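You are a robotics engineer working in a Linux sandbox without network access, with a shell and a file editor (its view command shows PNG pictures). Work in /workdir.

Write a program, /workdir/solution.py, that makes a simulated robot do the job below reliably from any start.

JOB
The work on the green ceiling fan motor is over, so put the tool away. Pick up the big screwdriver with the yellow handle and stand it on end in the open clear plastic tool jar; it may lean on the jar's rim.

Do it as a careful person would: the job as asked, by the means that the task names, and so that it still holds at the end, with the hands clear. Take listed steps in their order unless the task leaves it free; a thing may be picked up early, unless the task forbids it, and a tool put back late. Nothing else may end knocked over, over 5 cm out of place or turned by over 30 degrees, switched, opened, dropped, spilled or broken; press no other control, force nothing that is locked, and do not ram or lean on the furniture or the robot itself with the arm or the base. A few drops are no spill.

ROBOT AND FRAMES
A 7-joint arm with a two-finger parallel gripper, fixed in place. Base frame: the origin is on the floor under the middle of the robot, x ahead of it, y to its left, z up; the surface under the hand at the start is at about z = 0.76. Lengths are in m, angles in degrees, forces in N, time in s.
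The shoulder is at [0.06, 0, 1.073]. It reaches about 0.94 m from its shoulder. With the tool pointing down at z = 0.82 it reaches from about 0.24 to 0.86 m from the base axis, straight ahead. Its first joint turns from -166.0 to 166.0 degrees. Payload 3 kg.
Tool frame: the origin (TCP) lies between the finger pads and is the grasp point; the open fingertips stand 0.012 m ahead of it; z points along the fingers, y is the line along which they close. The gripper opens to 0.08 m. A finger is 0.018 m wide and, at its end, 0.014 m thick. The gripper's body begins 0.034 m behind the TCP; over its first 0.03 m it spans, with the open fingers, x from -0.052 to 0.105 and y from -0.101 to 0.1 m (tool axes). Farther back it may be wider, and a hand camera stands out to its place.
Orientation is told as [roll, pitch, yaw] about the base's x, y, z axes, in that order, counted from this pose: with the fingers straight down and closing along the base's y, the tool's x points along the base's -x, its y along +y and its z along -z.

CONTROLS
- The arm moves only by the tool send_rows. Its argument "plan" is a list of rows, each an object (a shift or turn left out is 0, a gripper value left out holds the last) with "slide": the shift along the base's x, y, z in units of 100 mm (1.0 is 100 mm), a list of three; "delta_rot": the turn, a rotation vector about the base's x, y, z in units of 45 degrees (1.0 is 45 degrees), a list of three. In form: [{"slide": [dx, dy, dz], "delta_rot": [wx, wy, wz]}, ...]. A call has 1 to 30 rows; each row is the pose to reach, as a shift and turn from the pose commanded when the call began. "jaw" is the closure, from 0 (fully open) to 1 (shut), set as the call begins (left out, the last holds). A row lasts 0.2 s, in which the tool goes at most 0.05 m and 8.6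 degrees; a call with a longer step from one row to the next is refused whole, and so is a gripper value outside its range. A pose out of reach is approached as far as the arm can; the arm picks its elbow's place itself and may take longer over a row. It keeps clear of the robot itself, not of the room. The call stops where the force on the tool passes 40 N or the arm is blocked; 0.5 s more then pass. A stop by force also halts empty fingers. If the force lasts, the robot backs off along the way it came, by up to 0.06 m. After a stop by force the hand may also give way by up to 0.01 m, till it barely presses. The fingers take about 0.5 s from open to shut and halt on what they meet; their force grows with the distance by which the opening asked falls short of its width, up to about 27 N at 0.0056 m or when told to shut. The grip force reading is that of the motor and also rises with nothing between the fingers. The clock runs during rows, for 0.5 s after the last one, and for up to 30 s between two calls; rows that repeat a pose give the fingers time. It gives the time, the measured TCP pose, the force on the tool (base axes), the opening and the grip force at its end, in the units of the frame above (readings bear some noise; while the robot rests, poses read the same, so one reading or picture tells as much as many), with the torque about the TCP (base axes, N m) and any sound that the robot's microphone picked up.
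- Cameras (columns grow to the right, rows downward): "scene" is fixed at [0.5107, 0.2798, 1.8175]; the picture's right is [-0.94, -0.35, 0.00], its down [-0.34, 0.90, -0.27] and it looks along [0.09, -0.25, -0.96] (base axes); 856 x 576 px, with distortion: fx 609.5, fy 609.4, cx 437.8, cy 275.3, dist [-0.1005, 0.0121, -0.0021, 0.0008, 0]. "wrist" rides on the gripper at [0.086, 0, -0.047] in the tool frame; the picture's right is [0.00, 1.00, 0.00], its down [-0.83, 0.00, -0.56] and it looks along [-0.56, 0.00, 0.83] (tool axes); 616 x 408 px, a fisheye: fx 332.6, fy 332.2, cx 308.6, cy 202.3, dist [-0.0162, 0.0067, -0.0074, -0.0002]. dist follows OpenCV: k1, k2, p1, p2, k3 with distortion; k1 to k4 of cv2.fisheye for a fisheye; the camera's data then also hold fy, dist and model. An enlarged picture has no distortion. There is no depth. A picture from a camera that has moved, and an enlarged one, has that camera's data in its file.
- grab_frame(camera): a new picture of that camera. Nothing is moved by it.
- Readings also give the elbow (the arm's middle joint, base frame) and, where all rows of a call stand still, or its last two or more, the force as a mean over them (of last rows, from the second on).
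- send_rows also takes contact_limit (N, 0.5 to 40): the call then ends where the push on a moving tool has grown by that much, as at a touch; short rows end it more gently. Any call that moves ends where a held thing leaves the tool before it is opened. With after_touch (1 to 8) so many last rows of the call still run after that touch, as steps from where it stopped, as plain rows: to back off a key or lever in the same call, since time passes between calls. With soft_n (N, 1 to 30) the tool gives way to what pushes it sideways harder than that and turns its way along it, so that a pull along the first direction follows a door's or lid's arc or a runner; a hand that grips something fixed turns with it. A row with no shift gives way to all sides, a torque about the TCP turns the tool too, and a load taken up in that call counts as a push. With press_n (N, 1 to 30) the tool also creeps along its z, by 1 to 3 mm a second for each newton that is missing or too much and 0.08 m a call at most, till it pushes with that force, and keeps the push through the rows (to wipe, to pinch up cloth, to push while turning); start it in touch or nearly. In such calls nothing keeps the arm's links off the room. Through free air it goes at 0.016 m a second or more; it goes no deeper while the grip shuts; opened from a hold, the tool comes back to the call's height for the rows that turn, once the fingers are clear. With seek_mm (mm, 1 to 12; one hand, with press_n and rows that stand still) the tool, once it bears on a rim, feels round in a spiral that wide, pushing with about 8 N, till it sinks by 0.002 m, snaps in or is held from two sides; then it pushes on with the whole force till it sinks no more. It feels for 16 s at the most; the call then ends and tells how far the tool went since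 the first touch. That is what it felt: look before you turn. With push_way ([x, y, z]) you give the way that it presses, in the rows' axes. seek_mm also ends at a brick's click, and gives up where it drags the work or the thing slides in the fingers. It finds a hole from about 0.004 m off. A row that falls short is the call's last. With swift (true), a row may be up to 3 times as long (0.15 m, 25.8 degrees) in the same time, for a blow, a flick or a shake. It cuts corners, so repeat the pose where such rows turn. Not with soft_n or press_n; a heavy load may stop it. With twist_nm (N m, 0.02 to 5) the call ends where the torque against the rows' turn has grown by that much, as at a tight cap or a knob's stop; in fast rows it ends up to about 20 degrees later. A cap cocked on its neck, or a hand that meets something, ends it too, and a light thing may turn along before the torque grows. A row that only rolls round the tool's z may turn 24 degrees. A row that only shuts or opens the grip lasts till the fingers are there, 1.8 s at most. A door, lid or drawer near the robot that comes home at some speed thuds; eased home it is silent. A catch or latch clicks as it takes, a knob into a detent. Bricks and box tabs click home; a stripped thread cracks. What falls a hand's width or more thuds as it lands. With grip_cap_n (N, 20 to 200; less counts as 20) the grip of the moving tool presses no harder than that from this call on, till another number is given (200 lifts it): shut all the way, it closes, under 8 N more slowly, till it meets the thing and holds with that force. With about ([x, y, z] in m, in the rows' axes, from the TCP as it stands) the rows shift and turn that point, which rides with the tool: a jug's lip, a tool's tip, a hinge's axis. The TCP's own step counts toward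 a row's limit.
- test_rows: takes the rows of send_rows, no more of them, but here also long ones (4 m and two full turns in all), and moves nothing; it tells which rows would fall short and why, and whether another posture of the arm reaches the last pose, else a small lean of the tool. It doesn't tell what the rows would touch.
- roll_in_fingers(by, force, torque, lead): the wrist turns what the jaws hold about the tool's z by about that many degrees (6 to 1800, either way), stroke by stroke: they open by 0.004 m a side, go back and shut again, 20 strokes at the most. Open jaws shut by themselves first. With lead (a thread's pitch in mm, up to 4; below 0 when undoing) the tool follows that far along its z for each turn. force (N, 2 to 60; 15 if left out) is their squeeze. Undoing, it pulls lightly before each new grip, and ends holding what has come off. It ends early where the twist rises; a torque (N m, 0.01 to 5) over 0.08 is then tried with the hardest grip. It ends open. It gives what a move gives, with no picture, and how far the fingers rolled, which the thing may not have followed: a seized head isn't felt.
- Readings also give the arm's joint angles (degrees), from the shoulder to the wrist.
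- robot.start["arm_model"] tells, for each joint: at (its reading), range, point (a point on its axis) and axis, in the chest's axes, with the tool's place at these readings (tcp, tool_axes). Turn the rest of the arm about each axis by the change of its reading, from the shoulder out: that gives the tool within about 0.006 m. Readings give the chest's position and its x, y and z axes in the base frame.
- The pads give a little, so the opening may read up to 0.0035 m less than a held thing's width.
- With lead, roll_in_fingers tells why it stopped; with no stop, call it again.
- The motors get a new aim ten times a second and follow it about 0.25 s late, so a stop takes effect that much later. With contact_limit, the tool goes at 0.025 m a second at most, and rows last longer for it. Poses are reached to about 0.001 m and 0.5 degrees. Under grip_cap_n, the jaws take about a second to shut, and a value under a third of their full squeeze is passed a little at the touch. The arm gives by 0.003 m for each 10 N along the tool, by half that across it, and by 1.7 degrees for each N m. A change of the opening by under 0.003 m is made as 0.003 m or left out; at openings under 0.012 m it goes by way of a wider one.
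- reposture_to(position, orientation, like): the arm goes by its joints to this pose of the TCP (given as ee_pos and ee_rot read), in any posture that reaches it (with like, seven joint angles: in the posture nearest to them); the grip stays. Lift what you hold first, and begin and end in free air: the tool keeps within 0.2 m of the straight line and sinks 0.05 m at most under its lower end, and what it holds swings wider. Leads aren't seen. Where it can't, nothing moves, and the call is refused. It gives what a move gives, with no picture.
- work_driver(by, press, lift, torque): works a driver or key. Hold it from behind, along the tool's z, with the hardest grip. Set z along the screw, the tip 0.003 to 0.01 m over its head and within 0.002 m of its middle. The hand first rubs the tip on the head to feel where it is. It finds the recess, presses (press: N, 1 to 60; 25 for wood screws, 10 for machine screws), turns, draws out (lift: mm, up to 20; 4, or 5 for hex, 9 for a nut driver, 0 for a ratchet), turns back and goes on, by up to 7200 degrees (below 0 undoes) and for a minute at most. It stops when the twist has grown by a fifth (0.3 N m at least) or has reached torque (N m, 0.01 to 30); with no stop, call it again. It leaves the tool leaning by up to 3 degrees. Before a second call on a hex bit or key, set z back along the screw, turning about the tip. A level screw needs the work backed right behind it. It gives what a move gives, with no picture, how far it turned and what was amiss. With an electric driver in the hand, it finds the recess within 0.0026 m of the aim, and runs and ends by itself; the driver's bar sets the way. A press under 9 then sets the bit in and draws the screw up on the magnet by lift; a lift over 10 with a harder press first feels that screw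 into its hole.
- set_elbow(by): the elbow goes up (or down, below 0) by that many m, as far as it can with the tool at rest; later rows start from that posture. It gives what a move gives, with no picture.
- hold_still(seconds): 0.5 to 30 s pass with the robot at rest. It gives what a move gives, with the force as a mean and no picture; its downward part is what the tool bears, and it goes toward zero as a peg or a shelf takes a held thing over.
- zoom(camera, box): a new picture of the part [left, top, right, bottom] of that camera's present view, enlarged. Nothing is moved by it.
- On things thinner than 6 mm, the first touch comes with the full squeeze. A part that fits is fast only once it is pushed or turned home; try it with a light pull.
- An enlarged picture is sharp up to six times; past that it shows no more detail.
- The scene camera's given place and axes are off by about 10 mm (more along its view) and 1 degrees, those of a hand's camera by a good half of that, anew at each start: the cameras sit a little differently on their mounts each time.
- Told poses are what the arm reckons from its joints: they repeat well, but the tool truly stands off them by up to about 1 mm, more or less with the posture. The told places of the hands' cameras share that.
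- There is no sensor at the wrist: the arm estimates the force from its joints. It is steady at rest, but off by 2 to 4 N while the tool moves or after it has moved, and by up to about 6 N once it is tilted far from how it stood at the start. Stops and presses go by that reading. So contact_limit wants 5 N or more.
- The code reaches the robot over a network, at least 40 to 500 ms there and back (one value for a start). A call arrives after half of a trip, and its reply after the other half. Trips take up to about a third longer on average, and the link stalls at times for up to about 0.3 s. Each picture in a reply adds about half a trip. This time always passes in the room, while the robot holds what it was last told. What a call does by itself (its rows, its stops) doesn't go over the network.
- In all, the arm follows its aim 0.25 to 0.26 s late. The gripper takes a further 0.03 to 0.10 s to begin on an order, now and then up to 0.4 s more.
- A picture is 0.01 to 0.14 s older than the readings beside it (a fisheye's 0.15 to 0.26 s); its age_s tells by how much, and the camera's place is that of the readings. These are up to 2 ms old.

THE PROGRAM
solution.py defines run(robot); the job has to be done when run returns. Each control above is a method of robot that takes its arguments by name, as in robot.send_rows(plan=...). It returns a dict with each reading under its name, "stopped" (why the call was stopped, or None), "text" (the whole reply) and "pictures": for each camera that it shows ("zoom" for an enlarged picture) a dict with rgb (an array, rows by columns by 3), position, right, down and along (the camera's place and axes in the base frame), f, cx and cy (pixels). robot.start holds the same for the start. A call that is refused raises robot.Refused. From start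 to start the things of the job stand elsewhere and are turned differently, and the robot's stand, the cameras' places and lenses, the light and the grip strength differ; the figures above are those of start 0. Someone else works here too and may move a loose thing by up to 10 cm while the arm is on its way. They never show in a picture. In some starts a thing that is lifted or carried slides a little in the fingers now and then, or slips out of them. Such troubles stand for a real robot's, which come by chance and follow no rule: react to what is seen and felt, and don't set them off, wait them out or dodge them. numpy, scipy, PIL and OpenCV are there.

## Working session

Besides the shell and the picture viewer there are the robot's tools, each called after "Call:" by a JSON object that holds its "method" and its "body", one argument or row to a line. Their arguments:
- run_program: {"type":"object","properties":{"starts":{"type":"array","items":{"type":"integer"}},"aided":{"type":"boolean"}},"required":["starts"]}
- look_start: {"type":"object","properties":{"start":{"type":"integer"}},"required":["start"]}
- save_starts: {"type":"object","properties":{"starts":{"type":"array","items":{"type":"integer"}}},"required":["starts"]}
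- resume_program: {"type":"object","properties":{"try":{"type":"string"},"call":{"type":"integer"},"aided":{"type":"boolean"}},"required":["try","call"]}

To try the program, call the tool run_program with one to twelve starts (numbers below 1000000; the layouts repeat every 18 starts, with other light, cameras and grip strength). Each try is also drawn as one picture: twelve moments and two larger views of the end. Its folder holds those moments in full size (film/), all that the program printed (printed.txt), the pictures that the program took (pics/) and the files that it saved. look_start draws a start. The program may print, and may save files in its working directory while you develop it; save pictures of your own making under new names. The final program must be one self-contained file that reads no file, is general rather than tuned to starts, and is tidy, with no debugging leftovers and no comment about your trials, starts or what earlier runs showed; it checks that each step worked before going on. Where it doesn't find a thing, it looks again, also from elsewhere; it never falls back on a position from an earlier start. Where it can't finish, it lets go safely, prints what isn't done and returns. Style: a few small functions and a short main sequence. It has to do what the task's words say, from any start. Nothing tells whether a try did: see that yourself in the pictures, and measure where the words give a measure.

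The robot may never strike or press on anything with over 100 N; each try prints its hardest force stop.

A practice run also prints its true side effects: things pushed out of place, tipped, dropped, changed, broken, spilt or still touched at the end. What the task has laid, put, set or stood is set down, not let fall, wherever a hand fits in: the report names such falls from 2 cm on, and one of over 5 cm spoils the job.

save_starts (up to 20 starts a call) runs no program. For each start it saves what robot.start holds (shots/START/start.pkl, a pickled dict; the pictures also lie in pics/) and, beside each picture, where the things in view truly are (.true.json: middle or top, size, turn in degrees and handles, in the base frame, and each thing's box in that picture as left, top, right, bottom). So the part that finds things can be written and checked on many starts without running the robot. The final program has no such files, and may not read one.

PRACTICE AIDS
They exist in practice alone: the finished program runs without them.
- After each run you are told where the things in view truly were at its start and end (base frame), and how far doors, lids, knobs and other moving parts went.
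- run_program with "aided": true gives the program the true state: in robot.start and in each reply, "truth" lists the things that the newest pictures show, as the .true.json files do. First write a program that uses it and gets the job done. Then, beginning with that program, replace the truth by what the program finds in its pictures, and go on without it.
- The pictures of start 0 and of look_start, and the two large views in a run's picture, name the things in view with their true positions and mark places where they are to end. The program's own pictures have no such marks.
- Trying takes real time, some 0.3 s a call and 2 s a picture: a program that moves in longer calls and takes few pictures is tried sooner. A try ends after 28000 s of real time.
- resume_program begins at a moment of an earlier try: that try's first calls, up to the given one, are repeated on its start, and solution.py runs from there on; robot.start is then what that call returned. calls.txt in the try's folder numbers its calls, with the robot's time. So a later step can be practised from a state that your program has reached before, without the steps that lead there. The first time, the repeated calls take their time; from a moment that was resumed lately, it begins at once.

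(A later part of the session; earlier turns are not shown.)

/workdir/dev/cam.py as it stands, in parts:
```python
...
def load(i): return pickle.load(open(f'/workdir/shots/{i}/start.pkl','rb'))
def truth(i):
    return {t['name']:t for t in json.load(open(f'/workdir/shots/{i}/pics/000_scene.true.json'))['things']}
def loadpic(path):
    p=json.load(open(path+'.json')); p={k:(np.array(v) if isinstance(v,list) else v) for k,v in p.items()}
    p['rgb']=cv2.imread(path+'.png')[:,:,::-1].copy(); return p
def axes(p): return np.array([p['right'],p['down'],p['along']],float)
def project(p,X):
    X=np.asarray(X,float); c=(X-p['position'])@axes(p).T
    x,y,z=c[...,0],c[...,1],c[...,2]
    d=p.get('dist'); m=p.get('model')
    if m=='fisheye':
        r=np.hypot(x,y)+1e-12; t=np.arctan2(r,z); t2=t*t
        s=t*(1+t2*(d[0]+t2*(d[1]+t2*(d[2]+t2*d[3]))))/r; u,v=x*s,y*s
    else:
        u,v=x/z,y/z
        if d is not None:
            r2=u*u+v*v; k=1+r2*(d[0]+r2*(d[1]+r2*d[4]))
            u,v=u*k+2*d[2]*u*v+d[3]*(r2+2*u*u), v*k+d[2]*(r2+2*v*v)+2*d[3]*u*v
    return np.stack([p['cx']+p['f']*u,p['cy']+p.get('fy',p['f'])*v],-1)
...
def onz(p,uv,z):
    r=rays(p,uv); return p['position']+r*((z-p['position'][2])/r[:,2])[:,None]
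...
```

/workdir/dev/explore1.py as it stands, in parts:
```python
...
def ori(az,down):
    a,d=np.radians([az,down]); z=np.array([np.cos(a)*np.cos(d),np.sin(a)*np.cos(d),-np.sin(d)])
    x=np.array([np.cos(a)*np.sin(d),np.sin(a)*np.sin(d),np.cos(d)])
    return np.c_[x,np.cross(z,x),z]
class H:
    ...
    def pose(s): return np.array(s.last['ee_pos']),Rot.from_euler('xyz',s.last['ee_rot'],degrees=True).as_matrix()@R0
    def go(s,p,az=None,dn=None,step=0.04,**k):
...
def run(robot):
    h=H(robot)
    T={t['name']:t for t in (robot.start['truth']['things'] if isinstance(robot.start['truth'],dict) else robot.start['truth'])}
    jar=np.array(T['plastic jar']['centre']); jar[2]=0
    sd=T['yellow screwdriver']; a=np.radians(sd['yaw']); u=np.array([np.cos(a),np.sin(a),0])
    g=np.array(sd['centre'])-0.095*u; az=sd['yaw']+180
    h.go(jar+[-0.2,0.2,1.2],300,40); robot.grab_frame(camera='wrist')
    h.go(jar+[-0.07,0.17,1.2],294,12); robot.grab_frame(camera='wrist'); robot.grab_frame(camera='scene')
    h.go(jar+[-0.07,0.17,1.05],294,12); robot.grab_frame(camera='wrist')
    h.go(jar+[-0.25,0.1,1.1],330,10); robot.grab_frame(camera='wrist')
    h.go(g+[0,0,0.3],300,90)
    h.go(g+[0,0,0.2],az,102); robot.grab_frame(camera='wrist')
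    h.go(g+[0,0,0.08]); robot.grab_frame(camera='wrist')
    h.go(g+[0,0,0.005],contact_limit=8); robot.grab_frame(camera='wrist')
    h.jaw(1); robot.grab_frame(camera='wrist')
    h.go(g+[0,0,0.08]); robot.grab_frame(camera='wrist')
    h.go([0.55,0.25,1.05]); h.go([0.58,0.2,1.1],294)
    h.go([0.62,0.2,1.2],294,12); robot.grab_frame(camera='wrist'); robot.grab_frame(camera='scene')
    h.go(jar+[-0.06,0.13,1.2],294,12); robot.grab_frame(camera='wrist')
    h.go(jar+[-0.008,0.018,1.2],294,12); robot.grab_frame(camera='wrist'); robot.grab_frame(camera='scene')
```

View /workdir/pics/a.png

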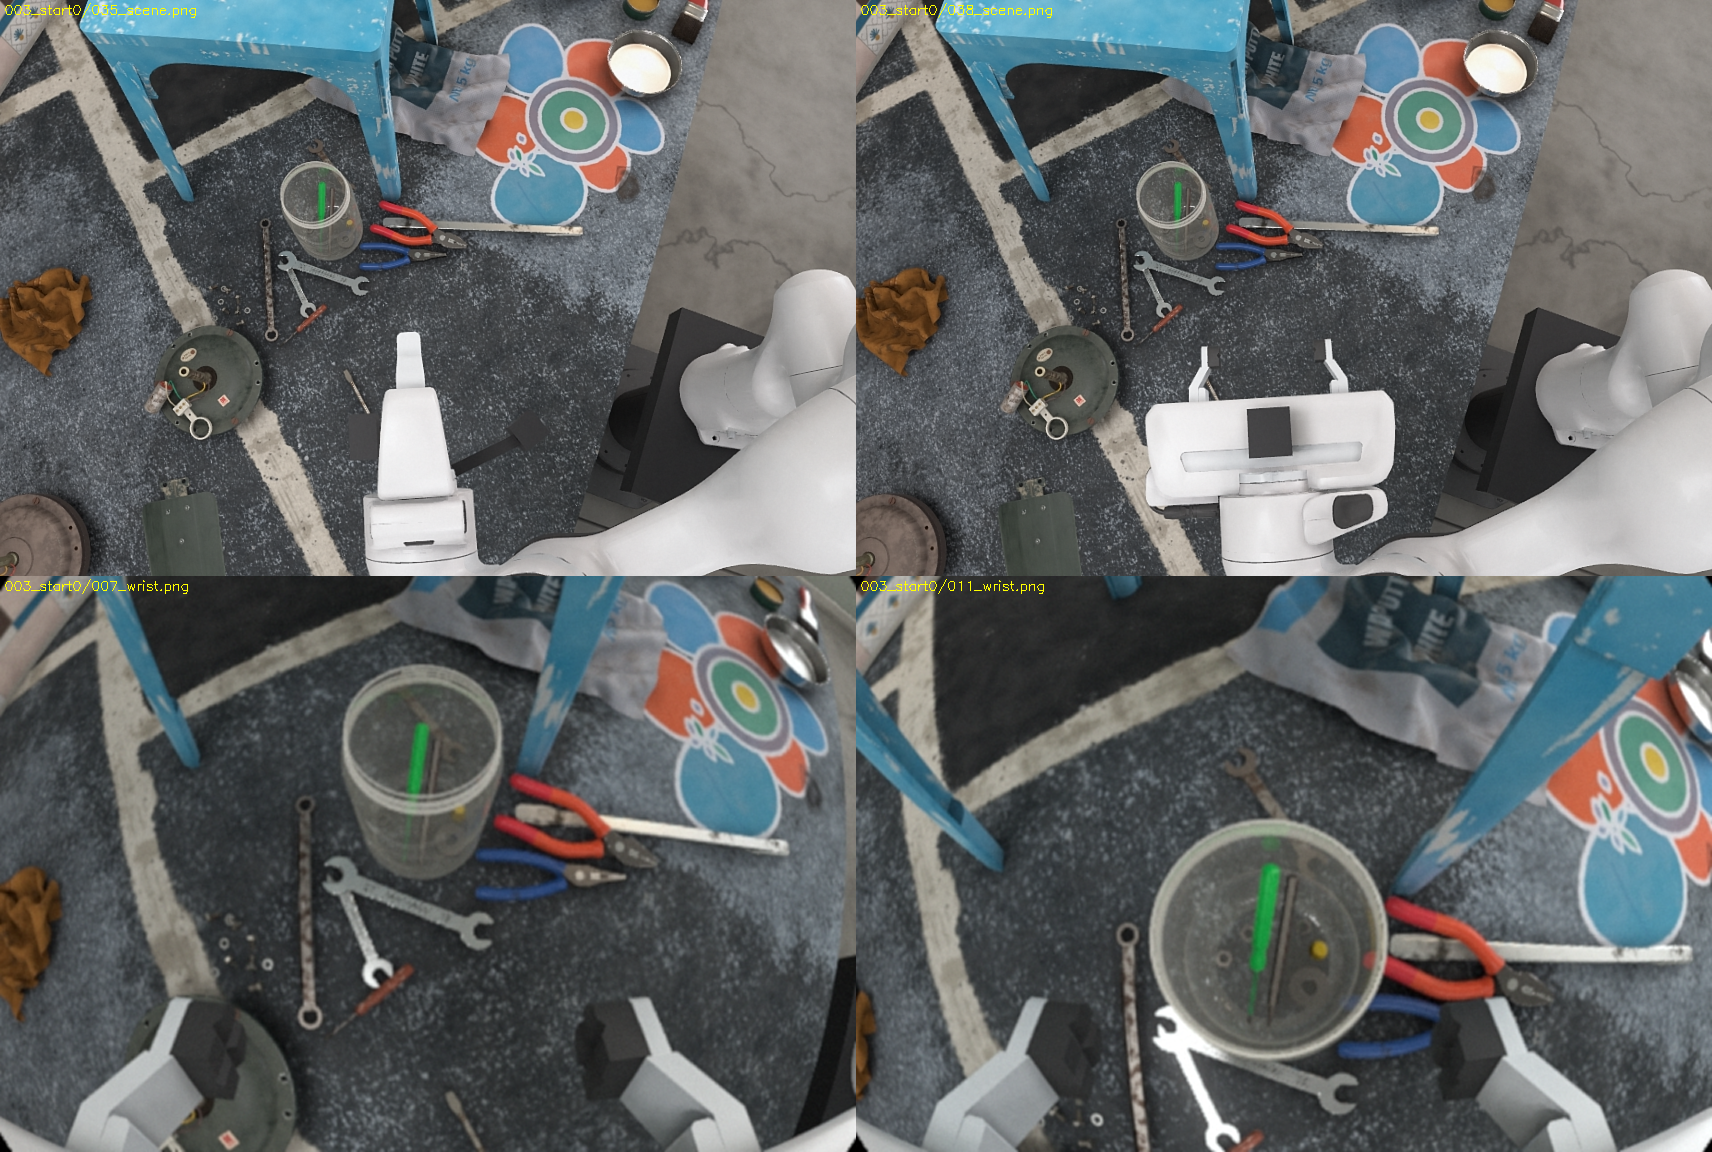

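View /workdir/pics/b.png

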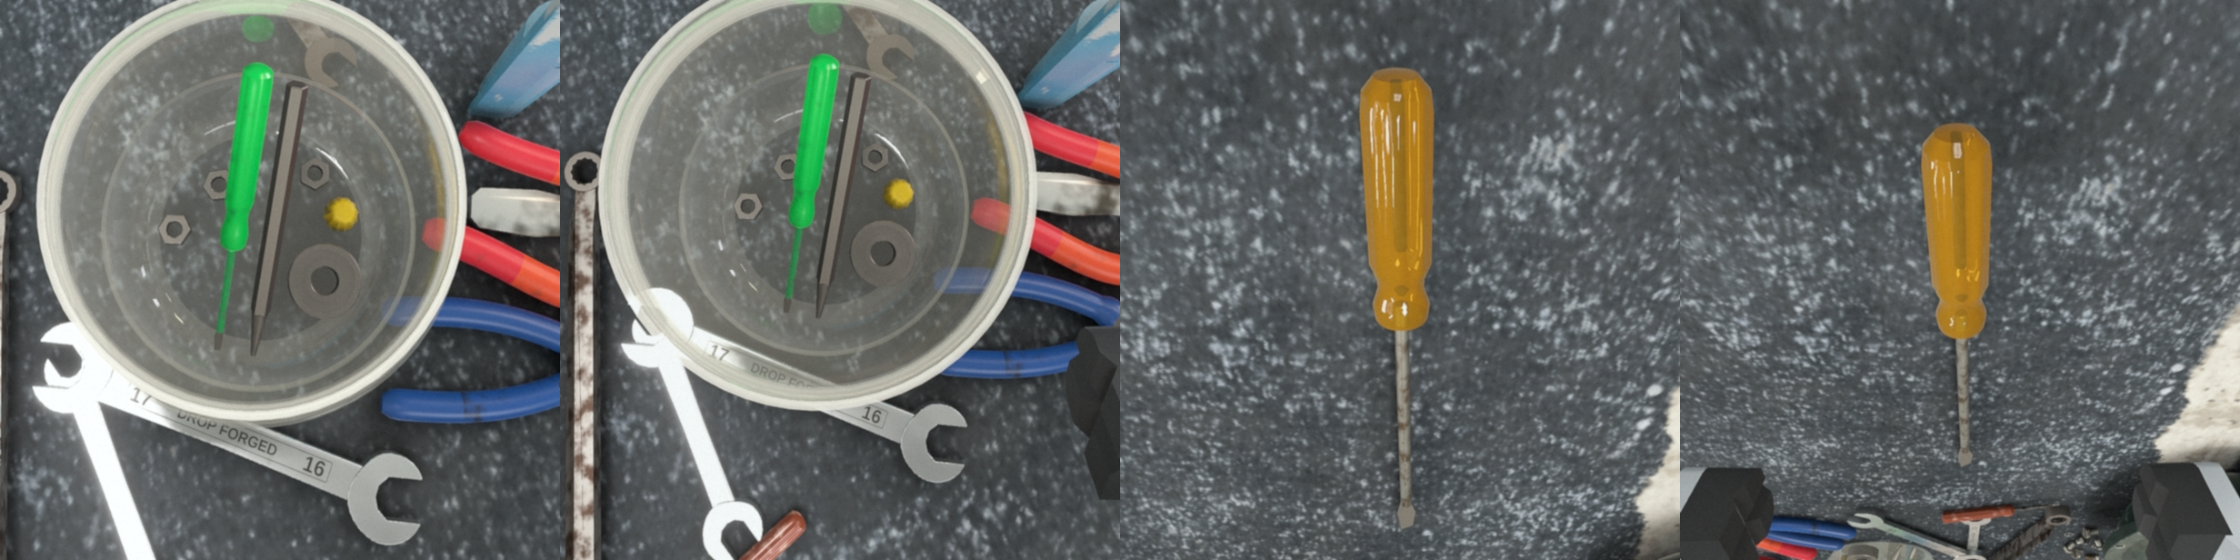

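```bash
cd /workdir/dev; cat > t3.py <<'E'
from cam import *
from scipy.optimize import least_squares
from scipy.spatial.transform import Rotation as Rot
import time
np.set_printoptions(precision=4,suppress=True,linewidth=150)
def ortho(p,c,half,res,z):
    t=np.arange(-half,half,res); X,Y=np.meshgrid(c[0]+t,c[1]+t)
    P=np.dstack([X,Y,np.full_like(X,z)]); uv=project(p,P).astype(np.float32)
    return cv2.remap(p['rgb'],uv[...,0],uv[...,1],cv2.INTER_LINEAR),P
def corr(p,m):
    q=dict(p); A=axes(p); q['position']=p['position']+m[:3]@A
    q['right'],q['down'],q['along']=Rot.from_rotvec(m[3:6]).as_matrix()@A; return q
def tex(im):
    g=cv2.cvtColor(im,cv2.COLOR_RGB2GRAY).astype(np.float32); g=np.log(g+10)
    return cv2.GaussianBlur(g,(0,0),1)-cv2.GaussianBlur(g,(0,0),5)
def matches(a,b,c,z=0.76):
    res=0.002; A,P=ortho(a,c,0.35,res,z); B,_=ortho(b,c,0.35,res,z)
    okA=A.max(2)>0; okB=B.max(2)>0; A,B=tex(A),tex(B); w,s=14,14; out=[]
    for r in range(w+s,len(A)-w-s,16):
        for k in range(w+s,len(A)-w-s,16):
            if not (okA[r-w:r+w+1,k-w:k+w+1].all() and okB[r-w:r+w+1,k-w:k+w+1].all()): continue
            m=cv2.matchTemplate(B[r-w-s:r+w+s+1,k-w-s:k+w+s+1],A[r-w:r+w+1,k-w:k+w+1],cv2.TM_CCOEFF_NORMED)
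            _,v,_,(x,y)=cv2.minMaxLoc(m)
            if v>0.55 and 0<x<2*s and 0<y<2*s:
                sub=lambda l,c,r:(l-r)/(2*(l-2*c+r))
                d=np.array([x-s+sub(*m[y,x-1:x+2]),y-s+sub(*m[y-1:y+2,x]),0])*res
                out.append([project(a,P[r,k]),project(b,P[r,k]+d)])
    return np.array(out)
def calib(pics,c):
    M=[(a,b,matches(a,b,c)) for i,a in enumerate(pics) for b in pics[i+1:]]
    print([len(m[2]) for m in M]); M=[m for m in M if len(m[2])]
    def f(x):
        return np.concatenate([(onz(corr(a,x),m[:,0],x[6])-onz(corr(b,x),m[:,1],x[6]))[:,:2].ravel()/0.001 for a,b,m in M]+[x[:3]/0.005,x[3:6]/0.01,[(x[6]-.76)/.01]])
    x0=np.r_[np.zeros(6),0.76]
    r=least_squares(f,x0,loss='soft_l1',x_scale=0.005); r=least_squares(f,r.x,loss='cauchy',x_scale=0.005)
    print(r.x[:3],np.degrees(r.x[3:6]),r.x[6],'med',np.median(abs(f(x0))),np.median(abs(r.fun)), 'sd',np.sqrt(np.diag(np.linalg.inv(r.jac.T@r.jac))))
    return r.x
if __name__=='__main__':
    L=lambda n:loadpic(f'../runs/003_start0/pics/{n:03d}_wrist')
    for S in ([0,4,7,11,23,27],[0,4,11],[0,4,7,11],[0,4,11,23],[0,7,11]):
        t=time.time(); x=calib([L(n) for n in S],(0.68,0.13)); print(time.time()-t)
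        z=corr(loadpic('../runs/003_start0/pics/012_zoom'),x); k=616/560
        print(' nut',onz(z,np.array([[174,229],[315,173],[324,281]])*k,0.77)[:,:2].ravel(),'true .852 -.019 .804 -.067 .781 -.025')
E
python3 t3.py
```

```text
[238, 151, 69, 262, 206, 176, 80, 182, 133, 81, 111, 72, 39, 20, 256]
[0.003  0.0019 0.002 ] [-0.1775 -0.9967 -0.2009] 0.7590090939932569 med 8.412641379534513 0.7028317859059663 sd [0.0001 0.0001 0.0002 0.0002 0.0002 0.0003 0.0002]
2.054884195327759
 nut [ 0.8494 -0.0192  0.8018 -0.0667  0.7801 -0.025 ] true .852 -.019 .804 -.067 .781 -.025
[238, 69, 80]
[0.0009 0.0027 0.0012] [-0.2514 -1.2188  0.1225] 0.7623568255041853 med 12.504112630342457 0.8510240378389322 sd [0.0014 0.0009 0.0048 0.0009 0.0006 0.0012 0.0044]
0.4178764820098877
 nut [ 0.8494 -0.0184  0.802  -0.0663  0.78   -0.0246] true .852 -.019 .804 -.067 .781 -.025
[238, 151, 69, 176, 80, 81]
[ 0.0023  0.0025 -0.0013] [-0.1689 -1.1599 -0.0821] 0.7637779819169279 med 8.504764554344346 0.7409581402510468 sd [0.0013 0.0008 0.0046 0.0006 0.0004 0.0008 0.0042]
0.7775170803070068
 nut [ 0.8487 -0.018   0.8007 -0.066   0.7788 -0.0239] true .852 -.019 .804 -.067 .781 -.025
[238, 69, 262, 80, 182, 39]
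[0.0017 0.0021 0.0034] [-0.2101 -1.0781 -0.0095] 0.7593471436341864 med 11.288167926334358 0.7551297536345092 sd [0.0002 0.0002 0.0003 0.0004 0.0004 0.0006 0.0002]
0.8521416187286377
 nut [ 0.8498 -0.0192  0.8025 -0.0668  0.7807 -0.0252] true .852 -.019 .804 -.067 .781 -.025
[151, 69, 81]
[0.001  0.0032 0.    ] [-0.1788 -1.2859 -0.0275] 0.7646718111834212 med 11.523131077955107 0.9395751856072776 sd [0.0014 0.0009 0.0046 0.001  0.0007 0.0015 0.0041]
0.38983941078186035
 nut [ 0.8487 -0.0175  0.801  -0.0654  0.7791 -0.0235] true .852 -.019 .804 -.067 .781 -.025
```

```bash
cd /workdir/dev; cat > t4.py <<'E'
from t3 import *
x=np.array([0.003,0.0019,0.002,*np.radians([-0.1775,-0.9967,-0.2009]),0.759])
p=corr(loadpic('../runs/003_start0/pics/024_zoom'),x)
a=np.radians(-40);u=np.array([np.cos(a),np.sin(a),0]);v=np.array([-u[1],u[0],0]);c=np.array([0.596,0.272,0.772])
S,T=np.meshgrid(np.arange(-0.14,0.14,0.0002),np.arange(-0.025,0.025,0.0002))
out=[]
for n in ('024','028'):
    p=corr(loadpic(f'../runs/003_start0/pics/{n}_zoom'),x)
    uv=project(p,c+S[...,None]*u+T[...,None]*v).astype(np.float32)
    im=cv2.remap(p['rgb'],uv[...,0],uv[...,1],cv2.INTER_LINEAR); out.append(im)
    h=cv2.cvtColor(im,cv2.COLOR_RGB2HSV); m=(h[...,1]>110)&(h[...,0]>10)&(h[...,0]<35)
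    for k in range(0,m.shape[1],10):
        r=np.nonzero(m[:,k])[0]
        if len(r)>3: print('%.3f:%.4f'%(S[0,k]+0.1225,(r[-1]-r[0]+1)*0.0001),end=' ')
    print()
# rim
P=[corr(loadpic(f'../runs/003_start0/pics/{n}'),x) for n in ('012_zoom','016_zoom','011_wrist','007_wrist','004_wrist')]
row=[]
for p in P:
    im,_=ortho(p,(0.815,-0.033),0.07,0.0005,0.94); im=im.copy(); row.append(im)
    g=im.mean(2); th=np.linspace(0,6.28,90)
    print([int(np.median(cv2.remap(g.astype(np.float32),(140+r*2*np.cos(th))[None].astype(np.float32),(140+r*2*np.sin(th))[None].astype(np.float32),1))) for r in range(42,62)])
cv2.imwrite('../pics/a.png',np.vstack(out+[np.hstack([r[:280,:280] for r in row])[:,:out[0].shape[1]]])[:,:,::-1])
E
python3 t4.py
```

```text
0.003:0.0067 0.005:0.0086 0.007:0.0103 0.009:0.0116 0.011:0.0118 0.013:0.0120 0.015:0.0124 0.017:0.0124 0.019:0.0124 0.021:0.0124 0.023:0.0124 0.025:0.0124 0.027:0.0124 0.029:0.0125 0.031:0.0125 0.033:0.0125 0.035:0.0125 0.037:0.0123 0.039:0.0123 0.041:0.0124 0.043:0.0124 0.045:0.0123 0.047:0.0123 0.049:0.0123 0.051:0.0124 0.053:0.0123 0.055:0.0123 0.057:0.0123 0.059:0.0122 0.061:0.0122 0.063:0.0122 0.065:0.0122 0.067:0.0122 0.069:0.0122 0.071:0.0120 0.073:0.0114 0.075:0.0105 0.077:0.0096 0.079:0.0091 0.081:0.0091 0.083:0.0093 0.085:0.0100 0.087:0.0106 0.089:0.0112 0.091:0.0116 0.093:0.0114 0.095:0.0110 0.097:0.0106 0.099:0.0101 0.101:0.0087 0.103:0.0056 
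0.001:0.0060 0.003:0.0078 0.005:0.0096 0.007:0.0110 0.009:0.0116 0.011:0.0119 0.013:0.0122 0.015:0.0124 0.017:0.0124 0.019:0.0124 0.021:0.0124 0.023:0.0123 0.025:0.0123 0.027:0.0123 0.029:0.0124 0.031:0.0125 0.033:0.0123 0.035:0.0123 0.037:0.0122 0.039:0.0122 0.041:0.0122 0.043:0.0122 0.045:0.0122 0.047:0.0122 0.049:0.0122 0.051:0.0122 0.053:0.0123 0.055:0.0121 0.057:0.0121 0.059:0.0121 0.061:0.0120 0.063:0.0120 0.065:0.0120 0.067:0.0119 0.069:0.0118 0.071:0.0116 0.073:0.0109 0.075:0.0102 0.077:0.0098 0.079:0.0090 0.081:0.0088 0.083:0.0095 0.085:0.0103 0.087:0.0109 0.089:0.0112 0.091:0.0114 0.093:0.0113 0.095:0.0109 0.097:0.0106 0.099:0.0101 0.101:0.0095 0.103:0.0083 0.105:0.0064 0.107:0.0023 
[119, 124, 130, 139, 176, 189, 185, 190, 205, 208, 107, 84, 79, 79, 77, 74, 77, 77, 70, 71]
[120, 127, 148, 180, 183, 184, 180, 180, 198, 166, 80, 74, 79, 78, 76, 75, 74, 72, 65, 71]
[91, 94, 98, 107, 132, 149, 148, 154, 167, 153, 94, 69, 67, 68, 67, 65, 66, 67, 68, 69]
[85, 86, 93, 94, 94, 102, 119, 125, 114, 117, 100, 75, 70, 67, 65, 63, 62, 62, 63, 62]
[80, 86, 86, 84, 87, 95, 104, 104, 101, 100, 95, 78, 67, 61, 61, 60, 59, 58, 59, 57]
```

View /workdir/pics/a.png

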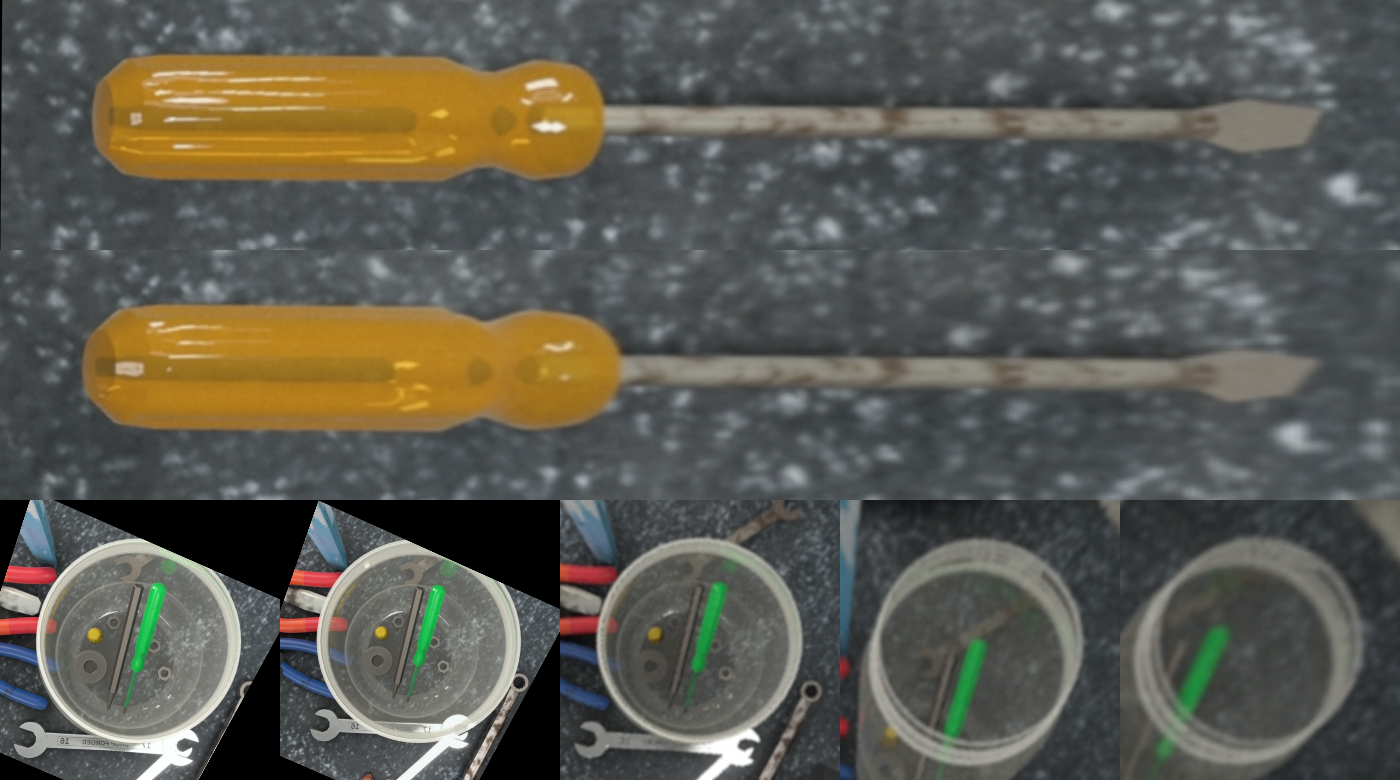

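```bash
cd /workdir/dev; cat > vis.py <<'E'
import cv2
import numpy as np
from scipy.optimize import least_squares
from scipy.spatial.transform import Rotation

TABLE = 0.76
UP = np.array([0.0, 0.0, 1.0])
LENGTH = 0.245
HANDLE_RADIUS = 0.0124
PROFILE = np.array([[0, 0.008, 0.015, 0.070, 0.078, 0.083, 0.090, 0.096, 0.100],
                    [0.0075, 0.0115, 0.0124, 0.0121, 0.0088, 0.0098, 0.0114, 0.0102, 0.007]])
RIM = TABLE + 0.18
RIM_RADIUS = 0.05

def heading(degrees):
    return np.array([np.cos(np.radians(degrees)), np.sin(np.radians(degrees)), 0.0])

def axes(pic):
    return np.array([pic["right"], pic["down"], pic["along"]], float)

def project(pic, points):
    x, y, z = np.moveaxis((points - pic["position"]) @ axes(pic).T, -1, 0)
    k = pic.get("dist")
    if pic.get("model") == "fisheye":
        r = np.hypot(x, y) + 1e-12
        t = np.arctan2(r, z)
        scale = t * np.polyval([*k[::-1], 1], t * t) / r
        u, v = x * scale, y * scale
    else:
        u, v = x / np.maximum(z, 1e-6), y / np.maximum(z, 1e-6)
        if k is not None:
            r2 = u * u + v * v
            radial = np.polyval([k[4], k[1], k[0], 1], np.minimum(r2, 2))
            u, v = (u * radial + 2 * k[2] * u * v + k[3] * (r2 + 2 * u * u),
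                    v * radial + 2 * k[3] * u * v + k[2] * (r2 + 2 * v * v))
    return np.stack([pic["cx"] + pic["f"] * u, pic["cy"] + pic.get("fy", pic["f"]) * v], -1)

def rays(pic, pixels):
    pixels = np.asarray(pixels, float).reshape(-1, 1, 2)
    lens = np.array([[pic["f"], 0, pic["cx"]], [0, pic.get("fy", pic["f"]), pic["cy"]], [0, 0, 1]])
    model = cv2.fisheye if pic.get("model") == "fisheye" else cv2
    flat = model.undistortPoints(pixels, lens, np.array(pic.get("dist", np.zeros(4)), float))[:, 0]
    way = np.c_[flat, np.ones(len(flat))] @ axes(pic)
    return way / np.linalg.norm(way, axis=1, keepdims=True)

def on_level(pic, pixels, z):
    way = rays(pic, pixels)
    return pic["position"] + way * (z - pic["position"][2]) / way[:, 2:]

def plan_view(pic, centre, half, step, z):
    ticks = np.arange(-half, half, step)
    x, y = np.meshgrid(centre[0] + ticks, centre[1] + ticks)
    points = np.dstack([x, y, np.full_like(x, z)])
    pixels = project(pic, points).astype(np.float32)
    return cv2.remap(pic["rgb"], pixels, None, cv2.INTER_LINEAR), points

def log_grey(rgb):
    return np.log(rgb.mean(axis=2, dtype=np.float32) + 10)

def blur(image, sigma):
    return cv2.GaussianBlur(np.float32(image), (0, 0), sigma)

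def yellow_outlines(pic):
    hsv = cv2.cvtColor(cv2.GaussianBlur(pic["rgb"], (0, 0), 0.6), cv2.COLOR_RGB2HSV)
    mask = cv2.inRange(hsv, (13, 105, 45), (33, 255, 255))
    mask = cv2.morphologyEx(mask, cv2.MORPH_CLOSE, np.ones((3, 3), np.uint8))
    outlines = [c[:, 0] for c in cv2.findContours(mask, cv2.RETR_EXTERNAL, cv2.CHAIN_APPROX_NONE)[0]]
    inner = [c[((c > 1) & (c < np.array(mask.shape[::-1]) - 2)).all(axis=1)] for c in outlines]
    return [c[::1 + len(c) // 150] for c in inner if len(c) > 40]

def outline_misfit(pic, sight, butt, axis):
    """How far each line of sight passes outside (or inside) the handle, in mm."""
    offset = pic["position"] - butt
    slant = sight @ axis
    nearest = (slant * (offset @ axis) - sight @ offset) / np.maximum(1 - slant ** 2, 1e-3)
    nearest = np.clip((offset @ axis) + nearest * slant, 0, PROFILE[0, -1])
    depth = np.einsum("ij,ij->i", np.outer(nearest, axis) - offset, sight)
    points = offset + (depth[:, None] + np.linspace(-0.035, 0.035, 71))[..., None] * sight[:, None]
    along = points @ axis
    across = np.linalg.norm(points - along[..., None] * axis, axis=2)
    beyond = np.maximum(-along, along - PROFILE[0, -1])
    return 1000 * np.maximum(across - np.interp(along, *PROFILE), beyond).min(axis=1)

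def fit_handle(pic, outline, place, guess, scale):
    sight = rays(pic, outline)
    fit = least_squares(lambda v: outline_misfit(pic, sight, *place(v)), guess, x_scale=scale,
                        loss="soft_l1", f_scale=0.7, max_nfev=30)
    return np.abs(fit.fun).mean(), fit.x

def lying_fits(pic):
    z = TABLE + HANDLE_RADIUS
    place = lambda v: (np.array([v[0], v[1], z]), heading(v[2]))
    fits = []
    for outline in yellow_outlines(pic):
        if rays(pic, outline)[:, 2].max() > -0.25: continue
        flat = on_level(pic, outline, z)[:, :2]
        middle, sides, angle = cv2.minAreaRect(np.float32(flat * 1000))
        if 80 < max(sides) < 140 and 15 < min(sides) < 45:
            angle += 90 * (sides[1] > sides[0])
            two=[]
            for yaw in (angle, angle + 180):
                guess = [*(np.array(middle) / 1000 - 0.05 * heading(yaw)[:2]), yaw]
                two.append(fit_handle(pic, outline, place, guess, [0.001, 0.001, 1]))
            fits.append(sorted(two,key=lambda f:f[0]))
    return sorted(fits,key=lambda f:f[0][0])

def ring_scores(pic, centre, half, step=0.002):
    r = np.hypot(*np.mgrid[-0.07:0.0701:step, -0.07:0.0701:step])
    band = lambda radius: np.exp(-((r - radius) / 0.002) ** 2) / np.exp(-((r - radius) / 0.002) ** 2).sum()
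    kernel = np.float32(band(RIM_RADIUS) - 0.5 * band(0.7 * RIM_RADIUS) - 0.5 * band(1.25 * RIM_RADIUS))
    disc = cv2.getStructuringElement(cv2.MORPH_ELLIPSE, (int(0.026 / step) | 1,) * 2)
    score = 0
    for z in (RIM - 0.014, RIM - 0.007, RIM):
        rgb, points = plan_view(pic, centre, half, step, z)
        ridges = np.minimum(cv2.morphologyEx(blur(log_grey(rgb), 0.8), cv2.MORPH_TOPHAT, disc), 0.5) / 0.5
        score = score + cv2.filter2D(ridges, -1, kernel) / 3
    colour = (np.ptp(rgb, axis=2) > 0.3 * rgb.max(axis=2)) | (rgb.max(axis=2) == 0)
    return score - 0.5 * cv2.filter2D(np.float32(colour), -1, np.float32(r < 0.06) / (r < 0.06).sum()), points
E
cat > t5.py <<'E'
from vis import *
from cam import load,truth,loadpic
import time
np.set_printoptions(precision=3,suppress=True,linewidth=200)
for i in range(18):
    s=load(i); T=truth(i); sd=T['yellow screwdriver']; b=np.array(sd['centre'])-0.1225*heading(sd['yaw'])
    for c in ('scene','wrist'):
        p=s['pictures'][c]; t=time.time(); F=lying_fits(p); t=time.time()-t
        o=' | '.join('%.2f/%.2f d=%s %.0f'%(f[0][0],f[1][0],((f[0][1][:2]-b[:2])*1000).round(0),(f[0][1][2]-sd['yaw']+180)%360-180) for f in F)
        sc,P=ring_scores(p,(0.55,0),0.6); J=[]
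        for k in range(3):
            ij=np.unravel_index(sc.argmax(),sc.shape); J.append('%.2f %s'%(sc[ij],((P[ij][:2]-T['plastic jar']['centre'][:2])*1000).round(0)))
            sc[np.linalg.norm(P-P[ij],axis=2)<0.04]=-1
        print(i,c,'%.1fs'%t,o,'   JAR',*J)
E
python3 t5.py
```

```text
0 scene 0.0s 0.70/1.24 d=[11. 26.] 0    JAR 0.61 [11. 25.] 0.27 [-511.  221.] 0.23 [-395.  353.]
0 wrist 0.1s 0.82/1.30 d=[ -3. -15.] 0    JAR 0.24 [-11.  -7.] 0.14 [-155.  169.] 0.14 [ -13. -341.]
1 scene 0.1s 0.89/1.32 d=[-18.   7.] 1    JAR 0.66 [-15.  13.] 0.22 [-491.   49.] 0.21 [-117. -283.]
1 wrist 0.0s 1.03/1.41 d=[ -1. -12.] 0    JAR 0.25 [-13.  -7.] 0.19 [ -29. -251.] 0.17 [-91. 331.]
2 scene 0.1s 0.74/1.34 d=[-13.   7.] -1    JAR 0.66 [-17.   7.] 0.21 [-77.  85.] 0.20 [-53. 129.]
2 wrist 0.0s 0.66/1.20 d=[ 9. -1.] -1    JAR 0.17 [-93. 481.] 0.17 [17. -9.] 0.16 [-89. 359.]
3 scene 0.0s 0.89/1.38 d=[ 4. 13.] 0    JAR 0.67 [ 7. 17.] 0.22 [ 33. 187.] 0.20 [-21. 111.]
3 wrist 0.0s 1.00/1.43 d=[-1. -5.] 0    JAR 0.22 [-13.   1.] 0.18 [  3. 337.] 0.17 [-185.  121.]
4 scene 0.1s 0.75/1.17 d=[15.  9.] 0    JAR 0.44 [11.  5.] 0.23 [  5. 107.] 0.19 [-865.   83.]
4 wrist 0.0s 0.70/1.10 d=[ 9. -6.] -0    JAR 0.27 [-3. -9.] 0.16 [-155.  149.] 0.14 [  67. -437.]
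5 scene 0.1s 0.76/1.28 d=[ 3. -9.] -1    JAR 0.56 [-1. -7.] 0.24 [-865.  287.] 0.22 [-29. 113.]
5 wrist 0.0s 1.18/1.47 d=[ 1. -4.] 0    JAR 0.27 [-257.  531.] 0.22 [-197.  463.] 0.15 [-191.   45.]
6 scene 0.1s 0.96/1.36 d=[17. -8.] 1    JAR 0.51 [21. -7.] 0.23 [  3. 115.] 0.22 [-35.  79.]
6 wrist 0.1s 1.17/1.59 d=[-23.  -2.] 0    JAR 0.23 [-313.  207.] 0.19 [-281.  183.] 0.15 [-155.  441.]
7 scene 0.1s 0.94/1.49 d=[-1.  7.] -1    JAR 0.65 [-7. -1.] 0.20 [ 39. 129.] 0.18 [ 27. 313.]
7 wrist 0.1s 1.33/1.52 d=[-1.  1.] -0    JAR 0.33 [-193.  581.] 0.20 [-133.  511.] 0.18 [-139.   43.]
8 scene 0.1s 0.96/1.55 d=[-7. -7.] 1    JAR 0.59 [ 1. -3.] 0.22 [  3. 155.] 0.21 [ 41. 179.]
8 wrist 0.1s 1.05/1.37 d=[-4.  1.] -0    JAR 0.19 [-137. -219.] 0.16 [-165.  319.] 0.16 [-131.  229.]
9 scene 0.0s 0.68/1.13 d=[-5. -1.] 0    JAR 0.61 [ 1. -1.] 0.21 [ 45. 175.] 0.20 [  7. 151.]
9 wrist 0.1s 1.14/1.19 d=[ -26. -119.] 178    JAR 0.23 [-107. -291.] 0.19 [-181. -155.] 0.18 [-109.  159.]
10 scene 0.1s 0.70/1.18 d=[ -6. -22.] -1    JAR 0.57 [ -9. -21.] 0.21 [-19. 129.] 0.19 [ 21. 151.]
10 wrist 0.0s 0.96/1.04 d=[16. -3.] -1    JAR 0.18 [-31.  91.] 0.17 [ -25. -395.] 0.16 [-101. -453.]
11 scene 0.1s 0.91/1.43 d=[-6. -6.] -0    JAR 0.67 [-5. -5.] 0.21 [-11. 117.] 0.20 [ 17. 317.]
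11 wrist 0.1s 1.04/1.40 d=[  5. -13.] -0    JAR 0.43 [-5. -9.] 0.20 [-181. -667.] 0.15 [-149.   51.]
12 scene 0.1s 0.84/1.38 d=[-18.  -2.] 1    JAR 0.72 [-15.   5.] 0.22 [ 21. 175.] 0.21 [ 53. 213.]
12 wrist 0.1s 0.94/1.13 d=[ -2. -17.] -0 | 4.45/4.57 d=[  311. -1478.] 19    JAR 0.15 [-321. -129.] 0.14 [-269.  -91.] 0.13 [-165.   -5.]
13 scene 0.1s 1.68/1.83 d=[-14.  20.] 0    JAR 0.46 [-9. 11.] 0.23 [ -7. 135.] 0.23 [-43. 103.]
13 wrist 0.1s 1.86/1.86 d=[-4.  2.] -0 | 2.42/2.47 d=[ 652. -888.] 14    JAR 0.41 [-13.   3.] 0.18 [-189. -277.] 0.18 [  89. -265.]
14 scene 0.0s 1.07/1.51 d=[ 17. -14.] -1    JAR 0.73 [ 9. -5.] 0.19 [-239.  465.] 0.19 [39. 83.]
14 wrist 0.1s 0.72/1.24 d=[ 2. -7.] -0    JAR 0.26 [-69. 363.] 0.21 [ 1. -7.] 0.19 [ -67. -203.]
15 scene 0.0s 0.92/1.41 d=[7. 4.] 1    JAR 0.61 [7. 9.] 0.22 [-49.  89.] 0.22 [-355.   79.]
15 wrist 0.0s 0.84/1.24 d=[-2. 12.] -0    JAR 0.29 [-11.   5.] 0.17 [-59. 329.] 0.17 [  17. -197.]
16 scene 0.0s 0.79/1.33 d=[12. 17.] 1    JAR 0.71 [11. 25.] 0.18 [ -5. 191.] 0.17 [ 81. 229.]
16 wrist 0.0s 0.97/1.33 d=[-3. -4.] 1    JAR 0.22 [-241. -617.] 0.21 [-127.  105.] 0.16 [-213. -157.]
17 scene 0.1s 0.74/1.21 d=[-8.  1.] -0    JAR 0.56 [-7. -1.] 0.23 [-87.  61.] 0.21 [-677.  239.]
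17 wrist 0.0s 0.91/1.22 d=[ 7. 10.] 2    JAR 0.24 [ -99. -193.] 0.18 [-1. 11.] 0.18 [-109.  289.]
```

```bash
cd /workdir/dev; cat > t6.py <<'E'
from vis import *
from cam import load,truth,loadpic
import json
rows=[]
for c in ('scene','wrist'):
  ims=[]
  for i in range(18):
    p=load(i)['pictures'][c]; b=[t for t in json.load(open(f'../shots/{i}/pics/000_{c}.true.json'))['things'] if t['name'].startswith('yellow')][0]
    m=project(p,np.array(b['centre'])-0.07*heading(b['yaw'])).round().astype(int)
    im=p['rgb'].copy(); S=2
    im=cv2.resize(im,None,fx=S,fy=S,interpolation=cv2.INTER_CUBIC)
    for o in yellow_outlines(p):
        for q in o: im[q[1]*S+1,q[0]*S+1]=(255,0,255)
    im=cv2.copyMakeBorder(im,100,100,100,100,0); ims.append(im[m[1]*S:m[1]*S+200,m[0]*S:m[0]*S+200])
    hsv=cv2.cvtColor(p['rgb'],cv2.COLOR_RGB2HSV)[max(0,m[1]-50):m[1]+50,m[0]-50:m[0]+50].reshape(-1,3); h=hsv[(hsv[:,1]>120)&(hsv[:,0]<40)&(hsv[:,2]>60)]
    print(c,i,np.percentile(h,[5,50,95],axis=0).T.astype(int).tolist())
  rows+=[np.hstack(ims[:9]),np.hstack(ims[9:])]
cv2.imwrite('../pics/a.png',np.vstack(rows)[:,:,::-1])
E
python3 t6.py
```

```text
scene 0 [[17, 18, 19], [133, 185, 216], [109, 141, 170]]
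scene 1 [[18, 19, 20], [132, 198, 219], [117, 166, 189]]
scene 2 [[18, 19, 20], [134, 201, 214], [146, 177, 206]]
scene 3 [[17, 19, 20], [137, 208, 240], [88, 141, 184]]
scene 4 [[16, 17, 18], [130, 189, 223], [92, 162, 191]]
scene 5 [[18, 19, 19], [134, 183, 211], [132, 166, 192]]
scene 6 [[17, 18, 19], [130, 189, 205], [144, 177, 195]]
scene 7 [[17, 19, 20], [133, 199, 226], [121, 159, 187]]
scene 8 [[17, 18, 19], [129, 185, 219], [148, 188, 228]]
scene 9 [[17, 19, 20], [138, 200, 217], [142, 172, 202]]
scene 10 [[18, 19, 20], [132, 183, 218], [129, 176, 210]]
scene 11 [[18, 19, 20], [134, 188, 211], [174, 198, 226]]
scene 12 [[17, 19, 19], [133, 195, 211], [118, 150, 175]]
scene 13 [[15, 18, 24], [131, 187, 232], [126, 250, 255]]
scene 14 [[18, 19, 20], [129, 181, 209], [155, 201, 236]]
scene 15 [[18, 19, 19], [132, 198, 217], [140, 194, 215]]
scene 16 [[18, 19, 20], [134, 191, 213], [137, 171, 198]]
scene 17 [[18, 19, 20], [132, 183, 209], [155, 186, 221]]
wrist 0 [[18, 19, 19], [135, 179, 205], [128, 160, 185]]
wrist 1 [[19, 20, 21], [131, 202, 216], [117, 147, 167]]
wrist 2 [[17, 18, 19], [132, 187, 213], [114, 155, 182]]
wrist 3 [[17, 19, 20], [136, 211, 224], [77, 138, 150]]
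wrist 4 [[18, 19, 20], [137, 193, 216], [111, 147, 166]]
wrist 5 [[18, 19, 20], [130, 187, 207], [140, 168, 190]]
wrist 6 [[16, 17, 19], [131, 181, 203], [133, 172, 195]]
wrist 7 [[16, 17, 18], [133, 190, 216], [99, 166, 182]]
wrist 8 [[17, 18, 19], [135, 200, 217], [97, 155, 170]]
wrist 9 [[16, 17, 18], [130, 200, 222], [112, 150, 172]]
wrist 10 [[17, 18, 19], [129, 188, 212], [151, 193, 218]]
wrist 11 [[16, 17, 18], [130, 200, 218], [82, 135, 150]]
wrist 12 [[17, 18, 19], [129, 191, 213], [81, 132, 155]]
wrist 13 [[13, 17, 18], [135, 204, 221], [99, 220, 241]]
wrist 14 [[17, 18, 19], [135, 183, 209], [119, 173, 198]]
wrist 15 [[17, 18, 19], [134, 197, 215], [138, 182, 208]]
wrist 16 [[17, 18, 18], [131, 190, 225], [98, 141, 163]]
wrist 17 [[17, 18, 19], [134, 185, 209], [128, 173, 198]]
```

View /workdir/pics/a.png

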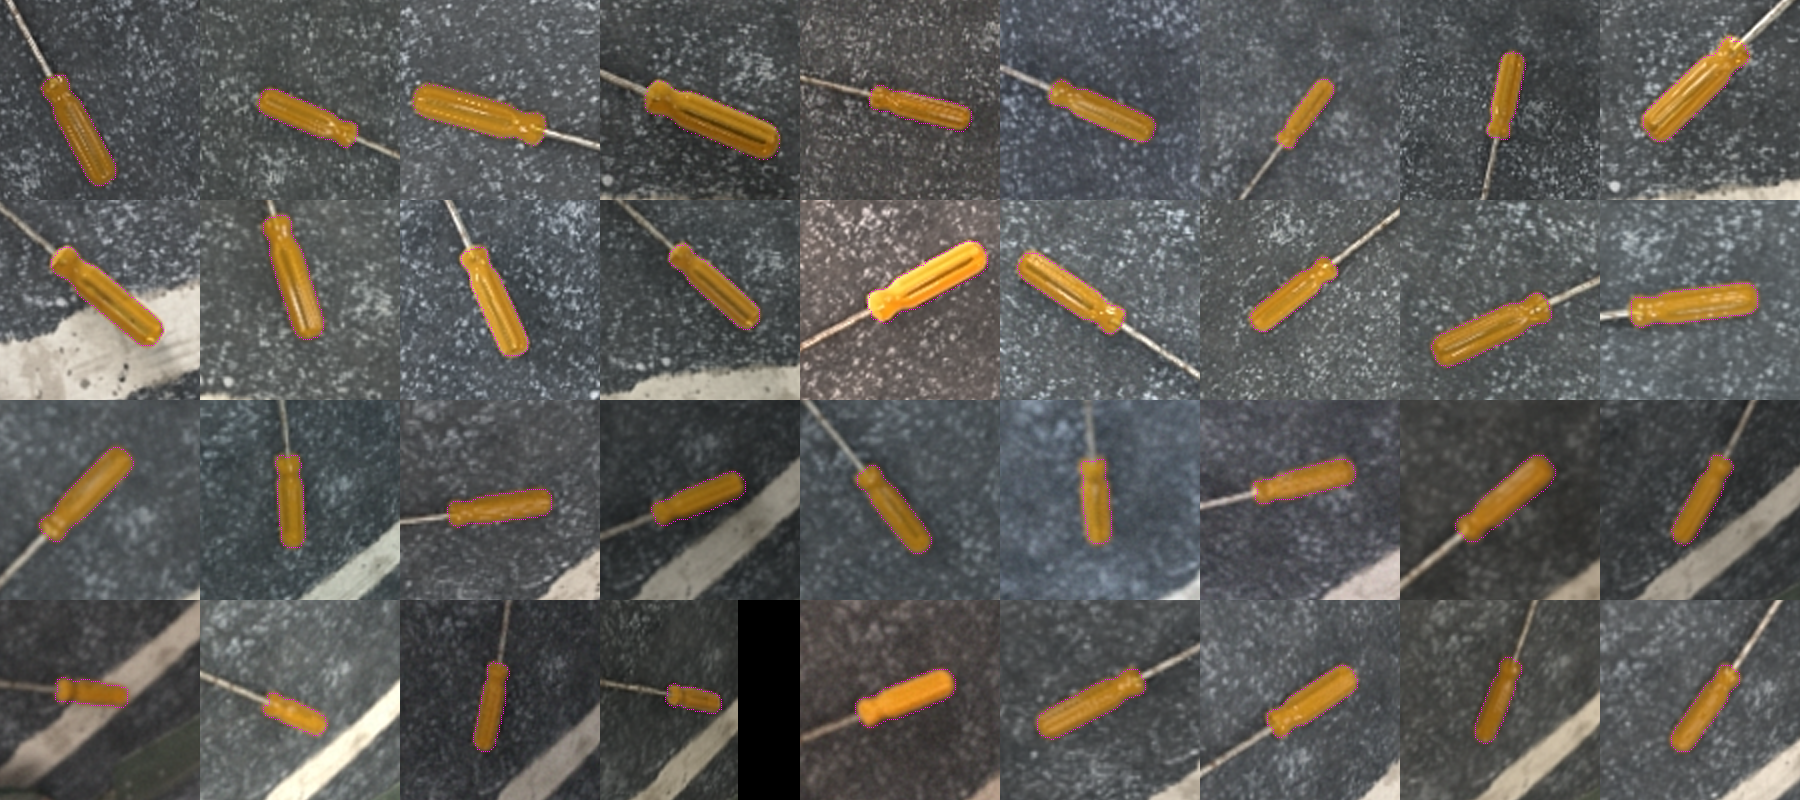

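```bash
cd /workdir; python3 - <<'E'
s=open('dev/explore1.py').read()
s=s[:s.index('    h.go(jar+[-0.2,0.2,1.2]')]+'''
    import time
    h.go([0.52,0.21,1.1],294,90)
    p0,Ra=h.pose()
    g=np.array(sd['centre'])-0.1*u
    def test(g,az,dn,roll,show=False):
        P=[]
        R1=Rot.from_rotvec(np.radians(roll)*np.array([np.cos(np.radians(az)),np.sin(np.radians(az)),0])).as_matrix()@ori(az,dn)
        for t in np.linspace(0,1,5)[1:]:
            P.append((p0+(g+[0,0,.15]-p0)*t,ori(294+(az-294)*t,90+(dn-90)*t)))
        P+=[(g+[0,0,.08],R1),(g,R1)]
        t=time.time()
        r=robot.test_rows(plan=[{'slide':list((a-p0)*10),'delta_rot':list(Rot.from_matrix(B@Ra.T).as_rotvec(degrees=True)/45)} for a,B in P])
        print(az,dn,roll,'%.1f'%(time.time()-t),r if show else r['text'])
    test(g,az,106,0,True); test(g,az+360,106,0)
    for roll in (-10,10): test(g,az,106,roll); test(g,az+360,106,roll)
    g2=np.array(sd['centre'])-0.065*u
    for roll in (0,-10,10): test(g2,az+180,90,roll,roll==0)
'''
open('solution.py','w').write(s)
E
```

```text
(no output)
```

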